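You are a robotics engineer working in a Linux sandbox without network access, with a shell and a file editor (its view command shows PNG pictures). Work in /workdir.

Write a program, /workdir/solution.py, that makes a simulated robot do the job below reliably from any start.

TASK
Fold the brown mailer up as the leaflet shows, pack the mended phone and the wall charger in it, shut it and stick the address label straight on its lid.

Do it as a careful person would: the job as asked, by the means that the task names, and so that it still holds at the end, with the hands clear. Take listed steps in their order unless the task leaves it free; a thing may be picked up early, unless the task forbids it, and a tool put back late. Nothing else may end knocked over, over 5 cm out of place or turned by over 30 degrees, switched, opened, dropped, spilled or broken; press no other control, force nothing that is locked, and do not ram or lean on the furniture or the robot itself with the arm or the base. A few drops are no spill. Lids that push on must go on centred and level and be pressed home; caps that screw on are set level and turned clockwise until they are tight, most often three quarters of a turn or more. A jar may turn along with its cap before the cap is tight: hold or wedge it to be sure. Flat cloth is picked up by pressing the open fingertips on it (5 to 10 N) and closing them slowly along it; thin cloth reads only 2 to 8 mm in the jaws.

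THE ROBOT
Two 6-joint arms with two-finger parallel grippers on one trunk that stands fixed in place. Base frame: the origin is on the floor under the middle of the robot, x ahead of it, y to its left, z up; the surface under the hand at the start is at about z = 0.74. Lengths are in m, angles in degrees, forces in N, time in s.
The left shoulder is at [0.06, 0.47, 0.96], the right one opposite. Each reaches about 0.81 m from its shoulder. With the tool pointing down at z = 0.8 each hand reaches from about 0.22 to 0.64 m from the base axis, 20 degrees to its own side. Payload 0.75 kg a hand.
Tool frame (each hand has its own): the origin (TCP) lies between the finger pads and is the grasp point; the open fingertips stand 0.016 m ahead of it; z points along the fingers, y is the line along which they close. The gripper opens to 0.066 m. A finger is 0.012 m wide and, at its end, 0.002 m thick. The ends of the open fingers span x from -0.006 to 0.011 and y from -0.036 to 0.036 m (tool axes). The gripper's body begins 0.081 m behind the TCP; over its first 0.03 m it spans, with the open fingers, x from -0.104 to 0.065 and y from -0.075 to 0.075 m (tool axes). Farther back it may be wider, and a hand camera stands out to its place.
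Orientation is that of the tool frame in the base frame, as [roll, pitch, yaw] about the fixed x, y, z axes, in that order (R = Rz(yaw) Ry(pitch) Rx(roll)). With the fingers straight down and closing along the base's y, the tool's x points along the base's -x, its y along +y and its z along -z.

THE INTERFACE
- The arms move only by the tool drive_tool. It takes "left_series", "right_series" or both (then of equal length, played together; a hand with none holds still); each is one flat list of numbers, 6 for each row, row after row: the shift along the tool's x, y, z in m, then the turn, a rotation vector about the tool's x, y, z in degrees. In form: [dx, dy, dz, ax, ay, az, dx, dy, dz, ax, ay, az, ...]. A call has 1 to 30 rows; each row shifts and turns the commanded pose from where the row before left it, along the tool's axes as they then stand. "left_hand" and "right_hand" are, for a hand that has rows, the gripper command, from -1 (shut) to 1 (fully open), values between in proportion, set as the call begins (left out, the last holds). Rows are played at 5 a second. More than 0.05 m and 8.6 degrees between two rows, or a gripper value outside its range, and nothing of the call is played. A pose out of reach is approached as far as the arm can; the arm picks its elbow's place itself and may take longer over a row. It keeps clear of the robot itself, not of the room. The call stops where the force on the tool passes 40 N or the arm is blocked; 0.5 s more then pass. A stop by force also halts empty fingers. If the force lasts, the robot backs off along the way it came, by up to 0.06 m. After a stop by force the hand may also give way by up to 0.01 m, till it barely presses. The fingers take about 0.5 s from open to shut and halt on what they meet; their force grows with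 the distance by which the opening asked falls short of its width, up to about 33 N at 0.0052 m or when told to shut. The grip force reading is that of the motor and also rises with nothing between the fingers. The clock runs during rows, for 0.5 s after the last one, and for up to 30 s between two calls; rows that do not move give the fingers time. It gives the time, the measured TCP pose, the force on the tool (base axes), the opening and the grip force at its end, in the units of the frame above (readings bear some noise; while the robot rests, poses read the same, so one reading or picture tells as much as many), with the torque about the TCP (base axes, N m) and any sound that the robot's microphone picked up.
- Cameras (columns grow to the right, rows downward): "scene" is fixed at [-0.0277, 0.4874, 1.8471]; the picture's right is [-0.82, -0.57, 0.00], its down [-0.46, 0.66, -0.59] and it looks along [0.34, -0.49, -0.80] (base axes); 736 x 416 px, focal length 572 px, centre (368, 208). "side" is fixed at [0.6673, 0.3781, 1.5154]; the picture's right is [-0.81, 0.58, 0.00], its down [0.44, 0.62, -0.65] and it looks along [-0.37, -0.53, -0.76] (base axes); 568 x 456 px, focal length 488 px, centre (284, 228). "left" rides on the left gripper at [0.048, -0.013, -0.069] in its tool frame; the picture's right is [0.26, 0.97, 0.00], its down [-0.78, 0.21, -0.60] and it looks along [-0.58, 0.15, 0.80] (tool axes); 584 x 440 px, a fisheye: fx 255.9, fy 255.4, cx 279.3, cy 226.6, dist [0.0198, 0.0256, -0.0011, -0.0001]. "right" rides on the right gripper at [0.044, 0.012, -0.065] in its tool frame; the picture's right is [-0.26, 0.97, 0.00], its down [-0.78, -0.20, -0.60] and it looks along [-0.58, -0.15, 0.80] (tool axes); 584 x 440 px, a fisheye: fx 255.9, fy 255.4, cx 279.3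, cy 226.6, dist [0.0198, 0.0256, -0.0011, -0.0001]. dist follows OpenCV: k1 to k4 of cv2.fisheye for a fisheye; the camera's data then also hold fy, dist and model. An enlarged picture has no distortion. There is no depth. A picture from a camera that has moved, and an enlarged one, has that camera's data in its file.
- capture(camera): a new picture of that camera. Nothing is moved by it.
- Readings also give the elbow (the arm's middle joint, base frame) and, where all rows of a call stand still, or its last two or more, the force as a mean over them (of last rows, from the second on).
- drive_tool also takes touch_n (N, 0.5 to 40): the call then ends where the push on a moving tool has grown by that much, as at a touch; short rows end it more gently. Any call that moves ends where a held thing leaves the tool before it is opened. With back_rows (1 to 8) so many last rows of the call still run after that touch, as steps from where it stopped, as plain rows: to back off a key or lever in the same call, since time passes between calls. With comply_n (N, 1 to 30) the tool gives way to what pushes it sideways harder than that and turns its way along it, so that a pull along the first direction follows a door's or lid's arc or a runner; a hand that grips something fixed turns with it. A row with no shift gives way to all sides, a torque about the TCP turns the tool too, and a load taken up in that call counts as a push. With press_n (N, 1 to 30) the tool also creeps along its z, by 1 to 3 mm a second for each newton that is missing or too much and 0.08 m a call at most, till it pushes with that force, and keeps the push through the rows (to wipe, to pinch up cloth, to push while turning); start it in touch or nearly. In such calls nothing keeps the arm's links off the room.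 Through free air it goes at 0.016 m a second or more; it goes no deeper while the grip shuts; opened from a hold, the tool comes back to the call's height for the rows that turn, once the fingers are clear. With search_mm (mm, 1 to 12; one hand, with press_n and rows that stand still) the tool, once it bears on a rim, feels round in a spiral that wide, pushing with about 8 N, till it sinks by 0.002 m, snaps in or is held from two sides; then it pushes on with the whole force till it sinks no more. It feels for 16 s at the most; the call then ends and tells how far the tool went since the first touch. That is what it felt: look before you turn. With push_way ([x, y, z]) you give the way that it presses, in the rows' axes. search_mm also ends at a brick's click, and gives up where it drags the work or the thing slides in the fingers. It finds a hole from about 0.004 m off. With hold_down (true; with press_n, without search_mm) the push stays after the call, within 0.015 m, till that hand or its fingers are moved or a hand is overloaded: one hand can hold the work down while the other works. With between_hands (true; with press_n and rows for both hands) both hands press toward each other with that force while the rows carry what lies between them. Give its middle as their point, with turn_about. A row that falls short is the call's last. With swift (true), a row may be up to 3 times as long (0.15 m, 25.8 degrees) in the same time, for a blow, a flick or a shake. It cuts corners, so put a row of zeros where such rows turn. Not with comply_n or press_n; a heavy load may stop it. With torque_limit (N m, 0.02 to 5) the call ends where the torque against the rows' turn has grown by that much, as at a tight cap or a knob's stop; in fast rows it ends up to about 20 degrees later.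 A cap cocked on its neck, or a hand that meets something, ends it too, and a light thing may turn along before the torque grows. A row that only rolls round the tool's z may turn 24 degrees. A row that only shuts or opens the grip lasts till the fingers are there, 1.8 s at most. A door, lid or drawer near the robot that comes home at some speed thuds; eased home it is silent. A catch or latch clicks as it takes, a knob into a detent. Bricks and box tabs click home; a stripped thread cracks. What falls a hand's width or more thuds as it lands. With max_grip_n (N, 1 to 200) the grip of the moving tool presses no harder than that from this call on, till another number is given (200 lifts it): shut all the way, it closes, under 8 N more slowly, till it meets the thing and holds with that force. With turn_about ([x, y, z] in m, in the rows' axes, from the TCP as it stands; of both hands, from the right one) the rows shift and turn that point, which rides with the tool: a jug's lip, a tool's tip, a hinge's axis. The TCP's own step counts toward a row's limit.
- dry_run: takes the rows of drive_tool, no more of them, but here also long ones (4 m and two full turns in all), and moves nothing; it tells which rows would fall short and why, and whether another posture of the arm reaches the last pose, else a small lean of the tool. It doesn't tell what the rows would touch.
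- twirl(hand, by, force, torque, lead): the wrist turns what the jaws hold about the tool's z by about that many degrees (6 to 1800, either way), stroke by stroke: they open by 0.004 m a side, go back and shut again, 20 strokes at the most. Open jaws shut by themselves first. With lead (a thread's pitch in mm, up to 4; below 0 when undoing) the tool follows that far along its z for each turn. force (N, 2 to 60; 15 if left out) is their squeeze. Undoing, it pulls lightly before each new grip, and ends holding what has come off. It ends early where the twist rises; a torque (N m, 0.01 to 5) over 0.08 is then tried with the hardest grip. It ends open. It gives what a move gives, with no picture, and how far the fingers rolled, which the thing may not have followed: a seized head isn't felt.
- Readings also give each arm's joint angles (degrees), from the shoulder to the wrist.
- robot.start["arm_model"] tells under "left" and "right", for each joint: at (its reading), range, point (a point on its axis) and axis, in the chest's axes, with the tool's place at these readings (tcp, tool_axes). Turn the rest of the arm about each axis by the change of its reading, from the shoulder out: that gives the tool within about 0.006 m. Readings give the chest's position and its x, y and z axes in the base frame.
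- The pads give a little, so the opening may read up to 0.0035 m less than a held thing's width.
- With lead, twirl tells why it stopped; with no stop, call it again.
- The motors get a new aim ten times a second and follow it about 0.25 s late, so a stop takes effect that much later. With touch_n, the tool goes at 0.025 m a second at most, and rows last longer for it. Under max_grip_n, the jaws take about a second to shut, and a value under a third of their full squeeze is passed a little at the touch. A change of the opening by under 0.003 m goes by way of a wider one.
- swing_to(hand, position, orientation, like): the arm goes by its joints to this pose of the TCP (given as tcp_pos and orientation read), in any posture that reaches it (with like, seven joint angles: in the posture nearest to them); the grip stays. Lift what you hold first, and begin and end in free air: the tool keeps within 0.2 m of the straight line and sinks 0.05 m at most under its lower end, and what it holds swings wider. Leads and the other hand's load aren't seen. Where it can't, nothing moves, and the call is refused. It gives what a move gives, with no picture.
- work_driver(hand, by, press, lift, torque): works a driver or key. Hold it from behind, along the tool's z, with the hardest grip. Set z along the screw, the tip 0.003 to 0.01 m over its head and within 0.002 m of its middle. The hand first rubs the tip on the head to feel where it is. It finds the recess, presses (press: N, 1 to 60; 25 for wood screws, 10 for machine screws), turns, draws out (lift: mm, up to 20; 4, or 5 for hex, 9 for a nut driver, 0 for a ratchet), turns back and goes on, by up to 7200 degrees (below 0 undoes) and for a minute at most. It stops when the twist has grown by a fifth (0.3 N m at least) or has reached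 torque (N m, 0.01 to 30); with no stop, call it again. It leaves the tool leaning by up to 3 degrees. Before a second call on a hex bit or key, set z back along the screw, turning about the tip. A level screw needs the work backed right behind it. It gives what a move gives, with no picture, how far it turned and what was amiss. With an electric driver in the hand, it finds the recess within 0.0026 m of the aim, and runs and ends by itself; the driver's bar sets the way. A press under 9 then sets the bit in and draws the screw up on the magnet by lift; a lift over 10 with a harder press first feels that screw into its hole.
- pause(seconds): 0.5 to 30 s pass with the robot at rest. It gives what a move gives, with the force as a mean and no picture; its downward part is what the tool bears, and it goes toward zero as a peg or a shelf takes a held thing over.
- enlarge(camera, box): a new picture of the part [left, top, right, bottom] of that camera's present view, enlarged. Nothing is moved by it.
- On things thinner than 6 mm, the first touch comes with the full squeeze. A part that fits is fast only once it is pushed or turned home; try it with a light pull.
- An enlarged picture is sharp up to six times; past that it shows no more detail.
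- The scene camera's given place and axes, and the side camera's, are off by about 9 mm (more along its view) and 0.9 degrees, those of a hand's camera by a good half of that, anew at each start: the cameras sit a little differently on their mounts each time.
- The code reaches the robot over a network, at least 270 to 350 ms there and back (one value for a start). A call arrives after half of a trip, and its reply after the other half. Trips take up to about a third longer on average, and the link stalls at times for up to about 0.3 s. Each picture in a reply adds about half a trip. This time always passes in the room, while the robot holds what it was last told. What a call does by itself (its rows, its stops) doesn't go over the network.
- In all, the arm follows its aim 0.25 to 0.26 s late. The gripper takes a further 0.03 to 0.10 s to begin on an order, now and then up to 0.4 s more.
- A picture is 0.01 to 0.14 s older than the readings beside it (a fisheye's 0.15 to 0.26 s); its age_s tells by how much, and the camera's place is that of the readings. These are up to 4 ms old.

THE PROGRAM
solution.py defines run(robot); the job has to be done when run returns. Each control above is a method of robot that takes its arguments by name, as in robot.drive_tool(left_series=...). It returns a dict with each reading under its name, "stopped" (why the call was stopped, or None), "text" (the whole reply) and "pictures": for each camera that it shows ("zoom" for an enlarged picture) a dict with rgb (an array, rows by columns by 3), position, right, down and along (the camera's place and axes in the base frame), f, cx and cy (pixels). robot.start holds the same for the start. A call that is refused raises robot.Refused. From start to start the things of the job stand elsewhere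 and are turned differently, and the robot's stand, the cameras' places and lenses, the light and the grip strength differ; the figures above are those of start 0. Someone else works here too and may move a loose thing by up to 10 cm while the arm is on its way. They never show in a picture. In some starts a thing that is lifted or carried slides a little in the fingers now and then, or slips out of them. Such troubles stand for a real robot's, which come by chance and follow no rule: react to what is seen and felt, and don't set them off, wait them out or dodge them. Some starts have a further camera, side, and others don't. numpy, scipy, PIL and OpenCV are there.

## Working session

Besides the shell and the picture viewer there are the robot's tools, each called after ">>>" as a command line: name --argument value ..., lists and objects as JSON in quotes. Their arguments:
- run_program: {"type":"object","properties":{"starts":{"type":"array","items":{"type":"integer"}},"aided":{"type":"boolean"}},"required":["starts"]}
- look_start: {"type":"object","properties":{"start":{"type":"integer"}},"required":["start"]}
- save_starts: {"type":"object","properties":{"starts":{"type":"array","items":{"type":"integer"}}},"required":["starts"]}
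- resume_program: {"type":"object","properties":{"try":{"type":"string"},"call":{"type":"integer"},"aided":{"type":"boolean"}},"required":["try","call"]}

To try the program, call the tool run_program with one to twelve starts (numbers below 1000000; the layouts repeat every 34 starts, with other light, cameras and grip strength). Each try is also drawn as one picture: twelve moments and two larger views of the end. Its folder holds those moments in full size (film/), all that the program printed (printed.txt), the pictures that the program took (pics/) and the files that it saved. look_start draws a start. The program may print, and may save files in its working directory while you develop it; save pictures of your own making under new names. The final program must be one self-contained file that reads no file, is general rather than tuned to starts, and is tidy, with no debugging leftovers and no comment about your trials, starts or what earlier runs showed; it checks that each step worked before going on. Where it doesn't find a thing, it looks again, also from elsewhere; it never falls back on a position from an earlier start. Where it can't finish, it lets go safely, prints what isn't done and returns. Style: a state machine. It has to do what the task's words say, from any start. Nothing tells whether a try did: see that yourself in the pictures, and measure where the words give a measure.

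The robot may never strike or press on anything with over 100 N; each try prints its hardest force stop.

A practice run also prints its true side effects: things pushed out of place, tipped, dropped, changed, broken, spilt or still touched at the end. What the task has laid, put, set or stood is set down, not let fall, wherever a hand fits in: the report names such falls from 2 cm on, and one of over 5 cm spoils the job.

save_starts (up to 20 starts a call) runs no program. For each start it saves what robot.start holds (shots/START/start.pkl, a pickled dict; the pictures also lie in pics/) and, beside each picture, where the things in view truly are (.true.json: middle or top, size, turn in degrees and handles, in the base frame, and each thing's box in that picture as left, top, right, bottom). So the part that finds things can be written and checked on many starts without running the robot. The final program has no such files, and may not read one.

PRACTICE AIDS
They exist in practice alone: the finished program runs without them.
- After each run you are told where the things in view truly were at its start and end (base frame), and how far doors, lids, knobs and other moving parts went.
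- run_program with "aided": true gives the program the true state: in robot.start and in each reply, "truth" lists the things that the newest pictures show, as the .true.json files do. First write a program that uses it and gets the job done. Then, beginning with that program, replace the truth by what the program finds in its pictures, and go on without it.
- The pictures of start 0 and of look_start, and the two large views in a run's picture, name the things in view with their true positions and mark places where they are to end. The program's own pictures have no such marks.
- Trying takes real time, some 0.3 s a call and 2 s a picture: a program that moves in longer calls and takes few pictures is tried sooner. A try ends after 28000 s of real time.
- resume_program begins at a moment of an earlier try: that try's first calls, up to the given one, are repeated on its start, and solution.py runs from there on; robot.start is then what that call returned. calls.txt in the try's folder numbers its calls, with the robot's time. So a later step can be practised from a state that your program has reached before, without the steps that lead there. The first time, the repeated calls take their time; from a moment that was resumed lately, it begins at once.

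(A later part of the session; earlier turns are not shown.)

```bash
cd /workdir; ls; wc -l src/*; cat mk.sh
```

```text
__pycache__
cal12.pkl
exp
mk.sh
pics
runs
shots
solution.py
src
start0
tools
view
  100 src/base.py
  114 src/bench.py
    2 src/cal12.py
   81 src/dev0.py
   81 src/dev1.py
   70 src/dev2.py
   77 src/dev3.py
  243 src/fold.py
   22 src/kin0.py
  233 src/motion.py
   43 src/prim0.py
   42 src/shape.py
  148 src/vis0.py
 1256 total
# sh mk.sh STOP [RUN CALL [START]]
cd /workdir
python3 - "$1" "$2" "$3" "$4" <<'P' > /tmp/resume.py
import sys,glob,pickle
print('STOP=%r; START=%r'%(sys.argv[1],sys.argv[4]))
if sys.argv[2]:
    d=glob.glob('runs/'+sys.argv[2]+'*')[0]; n=int(sys.argv[3]); k=int(d.split('start')[1])
    st=pickle.load(open(d+'/log.pkl','rb'))[0][1]
    if 'arm_model' not in st: st=pickle.load(open(f'shots/{k}/start.pkl','rb'))
    print('RESUME=',(n,pickle.load(open(d+'/snaps.pkl','rb'))[n],{k:v for k,v in st.items() if k in ('arm_model','chest position')}))
else: print('RESUME=None')
P
cat src/base.py src/motion.py src/shape.py src/vis0.py src/bench.py src/fold.py src/cal12.py /tmp/resume.py src/dev3.py > solution.py; python3 -m py_compile solution.py
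```

```bash
cd /workdir; cat src/base.py src/motion.py src/shape.py
```

```text
import time

import cv2
import numpy as np
from scipy.optimize import least_squares
from scipy.spatial.transform import Rotation

SIDES = ('left', 'right')
OTHER = {'left': 'right', 'right': 'left'}
SIGN = {'left': -1, 'right': 1}
TABLE = 0.74
UP = np.array([0., 0., 1.])


class Trouble(Exception):
    """A step did not work out."""


class Slipped(Trouble):
    """What a hand held has left it."""


# ---------------------------------------------------------------- geometry

def unit(v):
    v = np.asarray(v, float)
    return v / np.linalg.norm(v)


def pose(p=(0, 0, 0), R=np.eye(3)):
    T = np.eye(4)
    T[:3, :3], T[:3, 3] = R, p
    return T


def inv(T):
    return pose(-T[:3, :3].T @ T[:3, 3], T[:3, :3].T)


def apply(T, X):
    return np.asarray(X, float) @ T[:3, :3].T + T[:3, 3]


def skew(a):
    return np.array([[0, -a[2], a[1]], [a[2], 0, -a[0]], [-a[1], a[0], 0]])


def rot(v):
    angle = np.linalg.norm(v)
    if angle < 1e-12:
        return np.eye(3)
    K = skew(np.asarray(v) / angle)
    return np.eye(3) + np.sin(angle) * K + (1 - np.cos(angle)) * K @ K


def rotv(R):
    w = np.array([R[2, 1] - R[1, 2], R[0, 2] - R[2, 0], R[1, 0] - R[0, 1]]) / 2
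    sin, cos = np.linalg.norm(w), (np.trace(R) - 1) / 2
    if cos < -0.9:
        return Rotation.from_matrix(R).as_rotvec()
    return w if sin < 1e-9 else w * np.arctan2(sin, cos) / sin


def axes(z, y):
    """The rotation with this z axis whose y axis is nearest to y."""
    z = unit(z)
    y = unit(np.asarray(y, float) - z * np.dot(y, z))
    return np.column_stack([np.cross(y, z), y, z])


def squared_up(M):
    u, _, v = np.linalg.svd(M)
    return u @ v


def between(A, B, f):
    turn = rotv(A[:3, :3].T @ B[:3, :3])
    return pose(A[:3, 3] + f * (B[:3, 3] - A[:3, 3]), A[:3, :3] @ rot(f * turn))


def apart(A, B):
    """Distance in metres and angle in degrees between two poses."""
    return np.linalg.norm(A[:3, 3] - B[:3, 3]), np.degrees(np.linalg.norm(rotv(A[:3, :3].T @ B[:3, :3])))


def raised(T, mm):
    return pose([0, 0, mm / 1000]) @ T


def backed(T, mm):
    return T @ pose([0, 0, -mm / 1000])


def sind(a):
    return np.sin(np.radians(a))


def cosd(a):
    return np.cos(np.radians(a))


# ---------------------------------------------------------------- arms

JOINTS = [0, 1, 3, 4, 5, 6]                             # the third reading is no real joint
TIP = pose([0.003, 0, 0.016])                           # between the fingertips, from the TCP
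OPEN = 0.066
GIVE = 1 / np.array([48., 265., 227., 11., 40., 10.])   # radians per N m of outer load
SAG = np.radians([0, .2, .19, 1.2, .5, 2])              # radians per N m of the arm's weight
LAG = np.radians([.27, .1, .15, .14, .17, .3])          # by friction
LOAD_LAG = np.radians([0, .115, .125, 0, 0, 0])         # by friction, per N m


class Chain:
    """Kinematics of one arm, from its joints to the point between its fingertips."""

    def __init__(self, model, chest):
        self.q0 = np.radians(model['at'])[JOINTS]
        self.limits = np.radians(model['range'])[JOINTS]
        self.points = np.array(model['point'])[JOINTS] + chest
        self.axes = np.array([unit(model['axis'][j]) for j in JOINTS])
        self.end = pose(np.array(model['tcp']) + chest, squared_up(np.array(model['tool_axes']).T)) @ TIP
        self.K = np.array([skew(a) for a in self.axes])
        self.K2 = self.K @ self.K

    def forward(self, q):
        """Pose, Jacobian and the places of the joints."""
        d = (q - self.q0)[:, None, None]
        turns = np.eye(3) + np.sin(d) * self.K + (1 - np.cos(d)) * self.K2
        R, t, A, P = np.eye(3), np.zeros(3), np.zeros((6, 3)), np.zeros((6, 3))
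        for i in range(6):
            A[i], P[i] = R @ self.axes[i], R @ self.points[i] + t
            R = R @ turns[i]
            t = P[i] - R @ self.points[i]
        T = pose(t, R) @ self.end
        return T, np.vstack([np.cross(A, T[:3, 3] - P).T, A.T]), P

    def inverse(self, T, q):
        """Joints near q for a pose, and by how much they miss it."""
        for _ in range(40):
            F, J, _ = self.forward(q)
            e = np.r_[T[:3, 3] - F[:3, 3], rotv(T[:3, :3] @ F[:3, :3].T)]
            if np.abs(e).max() < 2e-5:
                break
            d = np.linalg.solve(J.T @ J + 1e-5 * np.eye(6), J.T @ e)
            q = np.clip(q + d / max(1, np.abs(d).max() / 0.3), *self.limits.T)
        return q, np.linalg.norm(e[:3]) + 0.1 * np.linalg.norm(e[3:])

    def weight(self, q):
        """Rough torque of the arm's own weight on each joint."""
        T, J, P = self.forward(q)
        masses = ((0.8, (P[1] + P[2]) / 2, 1), (0.7, (P[2] + P[4]) / 2, 2), (0.6, apply(T, [-0.02, 0, -0.125]), 5))
        return sum(np.einsum('ij,ij->i', J[3:].T, np.cross(p - P, -9.81 * m * UP)) * (np.arange(6) <= last)
                   for m, p, last in masses)


class Arm:
    """One arm: where it truly is, and what to command so that its soft, sticky joints get somewhere."""

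    def __init__(self, side, start):
        self.side = side
        self.chain = Chain(start['arm_model'][side], np.array(start['chest position']))
        self.offset, self.base, self.mount = np.zeros(6), np.eye(4), None
        self.way, self.trim, self.force = np.zeros(6), np.zeros(6), np.zeros(3)
        self.command, self.grip = None, OPEN
        self.read(start)
        self.aim = self.q

    def read(self, reply):
        R = Rotation.from_euler('xyz', reply[self.side + '_orientation'], degrees=True).as_matrix()
        self.measured = pose(reply[self.side + '_tcp_pos'], R)
        T = self.measured @ TIP
        q = np.radians(reply[self.side + '_joint angles'])[JOINTS]
        F, J, _ = self.chain.forward(q)
        weight = np.repeat([10., 1.], 3)
        e, J = np.r_[T[:3, 3] - F[:3, 3], rotv(R @ F[:3, :3].T)] * weight, J * weight[:, None]
        self.q = q + np.linalg.solve(J.T @ J + np.eye(6), J.T @ e)
        self.gap = reply[self.side + '_finger_gap']
        self.squeeze = reply[self.side + '_finger_force']

    def true(self, q):
        return self.base @ self.chain.forward(q + self.offset)[0]

    @property
    def T(self):
        return self.true(self.q)

    @property
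    def goal(self):
        return self.true(self.aim)

    def solve(self, T, near=None):
        q, miss = self.chain.inverse(inv(self.base) @ T, (self.aim if near is None else near) + self.offset)
        q = q - self.offset
        inside = np.all(np.abs(q - self.chain.limits.mean(1)) < np.ptp(self.chain.limits, axis=1) / 2 - 0.05)
        return q if miss < 5e-4 and inside else None

    def posture(self, T):
        """Joints for a pose, with the wrist bent the usual way; None if there are none."""
        for roll, spin in ((0, 0), (0, -120), (0, 120), (60, -60), (-60, 60), (60, -150)):
            q = self.solve(T, np.radians([45, 15, 110, roll, 50, spin]))
            if q is not None and q[4] > 0.15:
                return q

    def along(self, path):
        aims = [self.aim]
        for T in path:
            aims.append(self.solve(T, aims[-1]))
            if aims[-1] is None:
                raise Trouble(f'the {self.side} hand cannot reach {np.round(T[:3, 3], 3)}')
        return aims[1:]

    def drive(self, q, force):
        """Joint command under which the arm comes to rest at q while it pushes with a force."""
        weight, load = self.chain.weight(q), -self.chain.forward(q)[1][:3].T @ force
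        return q - SAG * weight - GIVE * load + self.way * (LAG + LOAD_LAG * np.abs(weight)) + self.trim


class Hands:
    """Moves both arms through true poses of their fingertips."""

    def __init__(self, robot):
        self.robot = robot
        self.arm = {side: Arm(side, robot.start) for side in SIDES}

    def take(self, reply):
        if 'left_tcp_pos' in reply:
            for arm in self.arm.values():
                arm.read(reply)
        return reply

    def swing(self, side, q):
        """Go by the joints; this also makes the robot's commanded pose known."""
        arm = self.arm[side]
        arm.way, arm.trim, arm.force = np.zeros(6), np.zeros(6), np.zeros(3)
        command = arm.drive(q, arm.force)
        T = arm.chain.forward(command)[0] @ inv(TIP)
        self.take(self.robot.swing_to(
            hand=side, position=T[:3, 3].tolist(), like=np.insert(np.degrees(command), 2, 0).tolist(),
            orientation=Rotation.from_matrix(T[:3, :3]).as_euler('xyz', degrees=True).tolist()))
        arm.command, arm.aim = T, q

    def go(self, step=0.03, turn=7., grip=None, force=None, **options):
        """Lead the named hands together through their poses; step and turn are the most per row."""
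        ways = {s: options.pop(s) for s in SIDES if s in options}
        ways = {s: w if isinstance(w, list) else [w] for s, w in ways.items()}
        for side in list(grip or ()) + list(force or ()):
            ways.setdefault(side, [self.arm[side].goal])
        legs = max(len(w) for w in ways.values())
        ways = {s: [self.arm[s].goal] + w + w[-1:] * (legs - len(w)) for s, w in ways.items()}
        paths = {s: [] for s in ways}
        for i in range(legs):
            n = max(np.divide(apart(w[i], w[i + 1]), (step, turn)).max() for w in ways.values())
            n = max(1, int(np.ceil(n - 1e-6)))
            for s, w in ways.items():
                paths[s] += [between(w[i], w[i + 1], (k + 1) / n) for k in range(n)]
        return self.lead({s: self.arm[s].along(path) for s, path in paths.items()}, grip, force, **options)

    def lead(self, aims, grip=None, force=None, free=False, wait=0, sliding=False, **options):
        """Lead the hands through joint angles; a new force to push with comes on by degrees."""
        commands = {s: [] for s in aims}
        for s, path in aims.items():
            arm = self.arm[s]
            push = np.array((force or {}).get(s, arm.force), float)
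            before = arm.q if free else arm.aim
            arm.trim = arm.trim * (not free)
            for k, q in enumerate(path):
                arm.way = np.clip(arm.way + (q - before) / np.radians(0.06), -1, 1)
                driven, before = arm.drive(q, arm.force + (push - arm.force) * (k + 1) / len(path)), q
                commands[s].append(arm.chain.forward(driven)[0] @ inv(TIP))
            arm.aim, arm.force = path[-1], push
        for s, gap in (grip or {}).items():
            self.arm[s].grip = gap
            options[s + '_hand'] = float(np.clip(2 * gap / OPEN - 1, -1, 1))
            options.setdefault('max_grip_n', 200)
        for _ in range(4):
            try:
                return self.play(commands, wait, options)
            except Slipped:
                if not sliding:
                    raise
                commands = {s: c[-1:] for s, c in commands.items()}
                for s in aims:
                    self.arm[s].aim = aims[s][-1]

    def play(self, commands, wait, options):
        rows = {s: [] for s in commands}
        for targets in zip(*commands.values()):
            starts = [self.arm[s].command for s in commands]
            n = int(max(np.divide(apart(A, B), (0.0495, 8.5)).max() for A, B in zip(starts, targets))) + 1
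            for s, A, B in zip(commands, starts, targets):
                for k in range(n):
                    D = inv(between(A, B, k / n)) @ between(A, B, (k + 1) / n)
                    rows[s] += D[:3, 3].tolist() + np.degrees(rotv(D[:3, :3])).tolist()
                self.arm[s].command = B
        rows = {s: r + [0.] * 6 * wait for s, r in rows.items()}
        for i in range(0, max(map(len, rows.values())), 180):
            self.drive({s: r[i:i + 180] for s, r in rows.items()}, options)

    def drive(self, rows, options):
        reply = self.take(self.robot.drive_tool(**{s + '_series': r for s, r in rows.items()}, **options))
        why = reply['stopped'] or next((f'{k}: {v}' for k, v in reply.items() if 'out of reach' in k), None)
        if why:
            for side in rows:
                self.swing(side, self.arm[side].q)
            raise (Slipped if 'left the tool' in why else Trouble)(why)

    def close(self, side, gap, most=200, wait=2):
        """Set a hand's opening while it stands still."""
        self.arm[side].grip = gap
        try:
            self.drive({side: [0.] * 6 * wait}, {side + '_hand': 2 * gap / OPEN - 1, 'max_grip_n': most})
        except Slipped:
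            pass
        return self.arm[side].gap

    def error(self, side):
        return self.arm[side].goal[:3, 3] - self.arm[side].T[:3, 3]

    def settle(self, *sides, within=0.001, tries=3):
        """Correct what is left between the hands and their goals."""
        for _ in range(tries):
            off = [s for s in sides if np.linalg.norm(self.error(s)) > within]
            if not off:
                break
            for s in off:
                arm = self.arm[s]
                miss = arm.aim - arm.q
                miss = miss * (np.abs(miss) > np.radians(0.03))
                same = miss * arm.way > 0
                arm.trim = arm.trim + np.where(same, 0.9, 0.3) * miss
                arm.way = np.where(miss == 0, arm.way / 2, np.clip(arm.way * same + miss / np.radians(0.12), -1, 1))
            self.go(**{s: self.arm[s].goal for s in off})


# ---------------------------------------------------------------- the gripper's shape

def block(x, y, back):
    return [(-1, 0, 0, -x[0]), (1, 0, 0, x[1]), (0, -1, 0, -y[0]), (0, 1, 0, y[1]), (0, 0, 1, -back[0]), (0, 0, -1, back[1])]


def solid(planes):
    planes = np.array(planes, float)
    return planes / np.linalg.norm(planes[:, :3], axis=1)[:, None] * [1, 1, 1, 0.001]


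FINGER = solid(block((-23, 30), (0, 27), (0, 87)) + [(0, 1, .47, 2), (1, 0, .35, 5), (-1, 0, .35, 5)])
PALM_BLOCKS = [((-23, 30), (-77, 77), (87, 110)), ((-116, -68), (-24, 24), (107, 150)), ((33, 60), (-35, 35), (82, 110)),
               ((-70, 36), (-36, 36), (110, 240))]
PALM = [solid(block(*b)) for b in PALM_BLOCKS]


def lattice(*spans, step):
    """Points on the faces of a block."""
    lines = [np.linspace(a, b, int(np.ceil((b - a) / step)) + 1) for a, b in spans]
    X = np.stack(np.meshgrid(*lines), -1).reshape(-1, 3)
    return X[((X == X.min(0)) | (X == X.max(0))).any(1)]


PALM_POINTS = np.vstack([lattice(*b, step=20) for b in PALM_BLOCKS]) * [.001, .001, -.001]
FINGER_POINTS = np.array([(x * min(5 + .35 * d, 26), y * min(2 + .47 * d, 27), -d)
                          for d in (15, 30, 45, 60, 75) for x in (-1, 1) for y in (0, 1)]) / 1000


def hand_points(T, gap):
    finger = FINGER_POINTS + [0, gap / 2, 0]
    return apply(T, np.vstack([finger, finger * [1, -1, 1], PALM_POINTS]))


def hand_distance(T, gap, X, fingers=True):
    """Roughly how far each point is from a gripper at pose T."""
    L = apply(inv(T), X)
    parts = [(L, part) for part in PALM]
    if fingers:
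        parts.append((np.column_stack([L[:, 0], np.abs(L[:, 1]) - gap / 2, L[:, 2]]), FINGER))
    return np.min([(Y @ part[:, :3].T - part[:, 3]).max(1) for Y, part in parts], axis=0)
```

```bash
cd /workdir; cat src/bench.py src/fold.py
```

```text
# ---------------------------------------------------------------- moving about the bench

def placed(box, side, tip, lean=(0, 0), spin=-90, finger=None, gap=66, low=False):
    """A hand pose in the mailer's frame (mm), written for the right hand and mirrored for the left.

    lean: to where the hand leans from its tip, along u and v; spin: on which side its camera is;
    finger: the tip is that of the finger on this side; low: the tip's lowest corner counts."""
    mirror = np.array([SIGN[side], 1, 1])
    z = -unit([*np.tan(np.radians(lean)), 1]) * mirror
    R = axes(z, np.cross(-UP, np.array([cosd(spin), sind(spin), 0]) * mirror))
    p = np.array(tip, float) * mirror / 1000
    if finger is not None:
        p -= R[:, 1] * np.sign(R[:, 1] @ (np.array([*finger, 0]) * mirror)) * gap / 2000
    if low:
        p[2] += 0.005 * abs(R[2, 0]) + 0.002 * abs(R[2, 1])
    return box @ pose(p, R)


def contact(panel, spot, folds, lean, spin, face=-1, off=0, gap=0, finger=None):
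    """Arguments for placed() that lay a fingertip on a spot of a panel (mm, as it lies flat), or off mm from it.

    Where the finger's flank would meet the panel's edge first, the tip stands that much farther off."""
    P = panel_poses(folds)[panel] @ pose([0, 0, CARD * (face > 0)])
    normal, xy = face * P[:3, 2], S_XY[S_PANEL == NAMES.index(panel)]
    edge, tip = apply(P, np.column_stack([xy, 0 * xy[:, 0]])), apply(P, [spot[0] / 1000, spot[1] / 1000, 0]) * 1000
    R = placed(np.eye(4), 'right', tip, lean, spin)[:3, :3]
    tip = tip + normal * (np.abs(normal @ R[:, :2]) @ [5, 2])
    while hand_distance(placed(np.eye(4), 'right', tip, lean, spin, finger, gap), gap / 1000, edge).min() < 0:
        tip = tip + normal
    return tip + off * normal, lean, spin, finger, gap


class Bench(Hands):
    """Both hands, with what is known of the mailer and of the things round it."""

    def __init__(self, robot):
        super().__init__(robot)
        self.box, self.folds = None, dict.fromkeys(HINGES, 0.)
        self.things = np.zeros((0, 3))

    def at(self, side, *args, **kwargs):
        return placed(self.box, side, *args, **kwargs)

    def room(self, T, gap, X):
        """The least distance of a hand from the points X, from the table and from the robot's stand."""
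        P = hand_points(T, gap)
        stand = np.maximum(P[:, 0] - 0.18, P[:, 2] - 0.862).min()
        near = X[np.abs(X - apply(T, [0, 0, -0.1])).max(1) < 0.2]
        return min(P[:, 2].min() - TABLE, stand, hand_distance(T, gap, near).min(initial=1))

    def round_about(self, side):
        other = self.arm[OTHER[side]]
        card = [] if self.box is None else [card_points(self.box, self.folds)]
        return np.vstack([self.things, hand_points(other.T, other.gap)] + card)

    def parking(self, side, T=None):
        T = self.arm[side].goal if T is None else T
        return pose([0.29, -0.24 * SIGN[side], TABLE + 0.17], axes([0.1, 0.25 * SIGN[side], -1], T[:3, 1]))

    def travel(self, side, T, gap=None):
        """Take a hand to a pose by a way that is clear, and set its opening."""
        arm = self.arm[side]
        gap = arm.grip if gap is None else gap
        A, goal, X = arm.goal, arm.posture(T), self.round_about(side)
        if goal is None:
            raise Trouble(f'the {side} hand cannot reach {np.round(T[:3, 3], 3)}')
        width = max(gap, arm.gap)
        ends = [self.room(A, width, X), self.room(T, width, X)]
        over = lambda P, h: raised(P, max(0, h - (P[2, 3] - TABLE) * 1000))
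        ways = [[]] + [[over(A, h), over(T, h)] for h in (60, 110, 160)]
        for h in (0, 110, 160):
            for back in (0, 50):
                ways.append([over(backed(A, back), h), self.parking(side, A), self.parking(side, T), over(backed(T, back), h)])
        best, most = None, -0.004
        for way in ways:
            stops = [arm.aim] + [arm.posture(P) for P in way] + [goal]
            if any(q is None for q in stops):
                continue
            path = []
            for a, b in zip(stops, stops[1:]):
                n = max(np.abs(b - a).max() / 0.13, apart(arm.true(a), arm.true(b))[0] / 0.03)
                path += list(np.linspace(a, b, int(np.ceil(n)) + 1)[1:])
            spare = 1
            for P in map(arm.true, path):
                need = min(0.02, *(e + 0.15 * apart(P, E)[0] for e, E in zip(ends, (A, T))))
                spare = min(spare, self.room(P, width, X) - need)
            if spare > most:
                best, most = path or [goal], spare
            if most > -0.001:
                break
        if best is None:
            raise Trouble(f'the {side} hand finds no clear way to {np.round(T[:3, 3], 3)}')
        self.lead({side: best}, {side: gap}, {side: np.zeros(3)}, free=True, wait=1)

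    def park(self, side):
        self.travel(side, self.parking(side, pose(R=axes(-UP, [0, 1, 0]))))

    def press(self, force, gap=0, **spots):
        """Set shut fingers on these spots and bear down."""
        for side, T in spots.items():
            self.travel(side, raised(T, 16), gap)
        self.go(**{s: [raised(T, h) for h in (6, 2, -1.5)] for s, T in spots.items()}, step=0.005)
        self.go(force={s: -force * UP for s in spots}, wait=1)

    def ease(self, *sides):
        """Stop pushing, so that the hands stay where they are."""
        for s in sides:
            self.arm[s].trim = np.zeros(6)
        self.lead({s: [self.arm[s].q] for s in sides}, force={s: np.zeros(3) for s in sides})

    def lift_off(self, *sides, by=25):
        self.ease(*sides)
        self.go(**{s: [raised(self.arm[s].goal, h) for h in (5, by)] for s in sides}, step=0.012)

# ---------------------------------------------------------------- the job

class Job(Bench):

    def drag(self, target, spots=((115, 20), (115, 20))):
        weight = 6
        self.press(weight, **{s: self.at(s, [*p, 2.6], (20, -10), low=True) for s, p in zip(SIDES, spots)})
        D = target @ inv(self.box)
        now = {s: self.arm[s].goal for s in SIDES}
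        to = {s: pose(apply(D, T[:3, 3]), T[:3, :3]) for s, T in now.items()}
        self.go(force={s: weight * (0.25 * unit(to[s][:3, 3] - now[s][:3, 3]) - UP) for s in SIDES})
        self.go(**to, step=0.012)
        self.box = target
        self.settle(*SIDES, within=0.005, tries=2)
        self.lift_off(*SIDES)

    def place(self):
        self.look()
        self.drag(pose([.368, -.05, TABLE], rot([0, 0, np.radians(-103)])))
        for s in SIDES:
            self.park(s)
        return 'raise_front'

    def raise_front(self):
        """Grip the front wall between its crease and its edge, and lever it up."""
        self.look()
        s = self.main = 'right'
        tilt, v = -3.5, -51.3
        at = lambda z, lean, v=-52.3, gap=66: self.at(s, [28, v, z], (0, lean), 0, (0, 1), gap)
        self.travel(s, at(16, tilt, v), OPEN)
        self.go(**{s: at(7, tilt, v)}, step=0.004)
        self.settle(s)
        self.go(**{s: at(1.5, tilt, v)}, step=0.003)
        self.go(force={s: -17 * UP}, wait=1)
        self.st('down', s)  #dev
        gap = self.close(s, 0.045, 15, wait=7) * 1000
        self.st('squeezed', s)  #dev
        if gap > 58:
            self.close(s, 0.045, 25, wait=4)
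            gap = self.close(s, 0.045, 15) * 1000
            self.st('squeezed', s)  #dev
        while gap > 46:
            self.go(**{s: [at(1.5, a, gap=gap) for a in range(3, 28, 6)]}, turn=7)
            if self.arm[s].gap < gap / 1000 - 0.006:
                self.st('slipped', s)  #dev
                self.close(s, OPEN)
                self.lift_off(s)
                return 'raise_front'
            self.go(**{s: [at(1.5, a, gap=gap) for a in range(33, 54, 5)]}, turn=6, force={s: -12 * UP})
            self.st('turned', s)  #dev
            self.go(**{s: at(1.5, 53, -51.5)}, grip={s: OPEN}, force={s: -10 * UP}, wait=1)
            self.go(**{s: [at(1.5, a, -51.5) for a in range(45, -1, -5)]}, turn=6)
            gap = self.close(s, 0.042, 7, wait=7) * 1000
            self.st('squeezed', s)  #dev
        self.go(force={s: -3 * UP})
        self.close(s, 0, wait=5)
        self.folds['front'] = 90
        self.st('pinched', s)  #dev
        return 'crease_back'

    def crease_back(self):
        """With the back wall held flat, tip the floor up by the front wall."""
        s, o = self.main, OTHER[self.main]
        self.look()
        grasp = inv(self.box) @ self.arm[s].T
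        self.go(**{s: pose([.32, -.04, TABLE], rot([0, 0, np.radians(-96)])) @ grasp}, step=0.015, force={s: np.zeros(3)})
        self.look()
        grasp = inv(self.box) @ self.arm[s].T
        self.press(12, **{o: self.at(o, [45, 95, 2.6], (25, 8), low=True)})
        self.st('held')  #dev
        at = lambda a: self.box @ pose([grasp[0, 3], 0.0515 - 0.103 * cosd(a), 0.103 * sind(a) + .001], grasp[:3, :3])
        self.go(**{s: [at(a) for a in range(4, 85, 8)]}, step=0.016)
        self.st('tipped')  #dev
        self.go(**{s: [at(a) for a in (70, 55, 40)]}, step=0.016)
        self.ease(o)
        self.go(**{o: self.at(o, [110, 60, 110], (25, 0)), s: at(20)}, step=0.02)
        self.go(**{s: [at(a) for a in (10, 0)]}, step=0.016)
        self.st('lowered')  #dev
        self.go(**{s: pose([.375, -.02, TABLE], rot([0, 0, np.radians(-92)])) @ grasp}, step=0.015)
        self.look()
        self.close(s, 0.03)
        self.go(**{s: self.at(s, [35, -80, 80], (0, 0), 0)}, grip={s: 0.05})
        return 'stand_front'

    def sweep(self, side, stops, force, step=0.015):
        """Push a panel along through poses, each with the direction in which the hand pushes there."""
        for T, way in stops:
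            self.go(**{side: T}, force={side: force * way}, step=step)

    def way(self, side, u, v, z=0):
        return self.box[:3, :3] @ [SIGN[side] * u, v, z]

    def stand_front(self):
        """Push the front wall over with the floor held down."""
        s, o = self.main, OTHER[self.main]
        self.look()
        self.press(16, **{o: self.at(o, [42, 32, 2.6], (22, 0), -90, low=True)})
        at = lambda a, off=0: self.at(s, *contact('front', (25, -96), {'front': a}, (22, np.interp(a, [40, 100], [0, -5])), -90, off=off))
        a0 = self.folds['front']
        start = self.at(s, [25, -51.5 - 59 * cosd(a0) - 24, max(8, 59 * sind(a0) - 18)], (22, 0))
        self.travel(s, raised(start, 45), 0)
        self.go(**{s: start}, step=0.015)
        self.settle(s, within=0.002)
        self.st('start')  #dev
        for a in (60, 90, 120, 140, 150, 155):  #dev
            push = 2.5 * self.way(s, 0, sind(a), cosd(a))
            self.go(**{s: [at(x) for x in np.linspace(a0, a, 4)[1:]]}, step=0.012, force={s: push, o: -16 * UP - push * [.3, .3, 0]})  #dev
            a0 = a  #dev
            self.st('front')  #dev
        self.shot('side', [0, 0, 50], 250)  #dev
        self.go(**{s: [at(x) for x in np.linspace(a, 70, 8)]}, force={s: np.zeros(3), o: -16 * UP})
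        self.go(**{s: raised(at(70), 40)})
        self.lift_off(o)
        return 'stand_back'

    def stand_back(self):
        """Push the lid over from behind, so far that the back wall stays upright."""
        s, o = self.main, OTHER[self.main]
        self.look()
        self.park(o)
        self.hold(s)
        self.shift(s, .315, -.04, -96)
        self.let_go(s)
        self.look()
        self.press(15, gap=0.06, **{o: self.at(o, [160, 0, 2.6], (25, 0), 180, low=True)})

        def at(a):
            r, lean = np.interp(a, [85, 140, 146], [180, 65, 50]), np.interp(a, [70, 125], [58, 20])
            return self.at(s, [np.interp(a, [85, 140], [45, 10]), 51.5 + r * cosd(a) + 6 * sind(a), r * sind(a) - 3 * cosd(a)], (lean, np.interp(a, [70, 110], [0, 10])), -90)
        a0 = self.folds['back'] - 9
        self.travel(s, backed(at(a0), 45), 0)
        self.go(**{s: at(a0)}, step=0.015)
        for a, f in ((90, .5), (120, 1), (146, 3), (162, 15)):
            self.go(**{s: [at(x) for x in np.linspace(a0, a, 7)]}, step=0.025, force={s: f * self.way(s, 0, -sind(a), cosd(a))}, wait=1)
            a0 = a
        self.look()  #dev
        self.st('back', s)  #dev
        self.go(**{s: at(146)}, force={s: np.zeros(3)})
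        self.go(**{s: [at(x) for x in np.linspace(140, 80, 10)] + [backed(at(80), 80)]})
        self.lift_off(o)
        return 'fold_ears'

    def hold(self, side):
        """Take the front wall between the fingers of this hand and bear down on it."""
        a = self.folds['front']
        at = lambda z: self.at(side, [45, -51.5 - 45 * cosd(a), z], (25, 0), 180)
        self.travel(side, backed(at(32), 50), 0.036)
        self.go(**{side: at(32)}, step=0.015)
        self.settle(side, within=0.002)
        self.close(side, 0, wait=4)
        self.look()
        self.st('holds', side)  #dev

    def shift(self, side, x, y, yaw):
        grasp = inv(self.box) @ self.arm[side].T
        self.go(**{side: pose([x, y, TABLE], rot([0, 0, np.radians(yaw)])) @ grasp}, step=0.015, force={side: -UP})
        self.settle(side, within=0.003, tries=2)
        self.look()
        self.st('shifted', side)  #dev

    def let_go(self, side):
        self.ease(side)
        self.close(side, 0.036)
        self.go(**{side: backed(self.arm[side].goal, 55)})

    def ears(self, s):
        for ear, t in (('bear', 1), ('fear', -1)):
            at = lambda a, off=0: self.at(s, *contact(ear + 'R', (122, 72 * t), {'front': 90, 'back': 88, ear + 'R': a}, (50, 0), -90, off=off))
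            a0 = self.folds[ear + s[0].upper()]
            self.travel(s, backed(at(a0, 14), 40), 0)
            self.go(**{s: at(a0, 14)}, step=0.015)
            self.settle(s, within=0.002)
            for a in (45, 100, 130, 160):
                self.go(**{s: [at(x) for x in np.linspace(a0, a, 5)[1:]]}, force={s: -1.0 * self.way(s, sind(a), t * cosd(a))}, step=0.012)
                a0 = a
            self.look()  #dev
            self.st(ear, s)  #dev
            self.go(**{s: [at(a) for a in (135, 110, 95, 85)] + [backed(at(85), 60)]}, force={s: np.zeros(3)}, step=0.012)
            self.look()  #dev
            self.st('rest', s)  #dev
        at = lambda a, off=0: self.at(s, *contact('back', (70, 92), {'back': a}, (55, 12), -90, off=off))
        self.travel(s, backed(at(78, 12), 70), 0)
        self.go(**{s: at(78, 12)}, step=0.02)
        self.go(**{s: at(97)}, step=0.005, force={s: self.way(s, 0, -1)})
        self.go(**{s: at(80, 6)}, step=0.004, force={s: np.zeros(3)})
        self.go(**{s: backed(at(80, 10), 70)})
        self.look()  #dev
        self.st('righted', s)  #dev

    def fold_ears(self):
        s = 'right'
        self.look()
        self.park(s)
        self.hold(OTHER[s])
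        self.shift(OTHER[s], .35, -.02, -90)
        self.go(force={OTHER[s]: -8 * UP}, wait=1)
        self.ears(s)
        return 'fold_sides'

    def fold_sides(self):
        s = 'right'
        o = OTHER[s]
        self.look()
        home = self.arm[o].goal
        lean = lambda a: np.interp(a, [25, 45, 70, 92], [50, 42, 32, 22])
        at = lambda a: self.at(s, *contact('innerR', (186, -12), {'outerR': a}, (lean(a), 0), np.interp(a, [45, 70, 92], [-90, -45, 30])))
        edge = self.box @ pose([-0.212 * SIGN[s], 0, 0])
        rolled = lambda a: edge @ pose(R=rot([0, -SIGN[s] * np.radians(a), 0])) @ inv(edge) @ home
        self.travel(s, self.at(s, [235, -12, 22], (50, 0)), 0)
        self.go(**{o: [rolled(a) for a in (4, 8, 12)]}, force={o: np.zeros(3)})
        self.st('lifted')  #dev
        self.go(**{s: self.at(s, [182, -12, 22], (50, 0))}, step=0.012)
        self.st('under')  #dev
        self.go(**{s: [at(22), at(30), at(38)], o: [rolled(a) for a in (8, 4, 0)]}, step=0.012)
        self.go(force={o: -8 * UP}, wait=1)
        self.st('lowered')  #dev
        for a in (65, 92):
            self.go(**{s: [at(a - 18), at(a - 9), at(a)]}, force={s: 0.7 * self.way(s, -sind(a), 0, cosd(a))}, step=0.015)
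            self.look()  #dev
            self.st('up')  #dev
        return 'roll'

    def roll(self):
        s = 'right'
        at = lambda u, z, lean, gap: self.at(s, [u, -8, z], (lean, -6), 90, (-1, 0), gap)
        self.go(**{s: at(88, 100, 15, 0)})
        self.settle(s, within=0.002, tries=2)
        for u, z, lean, gap, f in ((82, 82, 12, 45, 1), (73, 72, 5, 45, 2), (69, 62, 0, 45, 4), (69, 59, 0, 45, 5), (48, 60, 0, 49, 1.5), (47, 50, 0, 48, 1), (52, 38, 0, 42, 1), (60, 26, 0, 34, 1), (68, 18, 0, 25, 1), (74, 14, 0, 18, 1), (79, 11, 0, 12, 1)):
            self.go(**{s: at(u, z, lean, gap)}, grip={s: gap / 1000}, force={s: -f * UP}, step=0.008, max_grip_n=20, sliding=True)
            self.look()  #dev
            self.st('roll', s)  #dev
        self.close(s, 0, 20, wait=4)
        self.look()  #dev
        self.st('squeezed', s)  #dev
        self.shot('side', [80, 0, 50], 110)  #dev
        self.close(s, 0.04)
        self.go(**{s: raised(self.arm[s].goal, 70)})
        self.look()  #dev
        self.st('free', s)  #dev
        self.shot('side', [80, 0, 50], 110)  #dev
        self.shot(s)  #dev
        return 'next'
```

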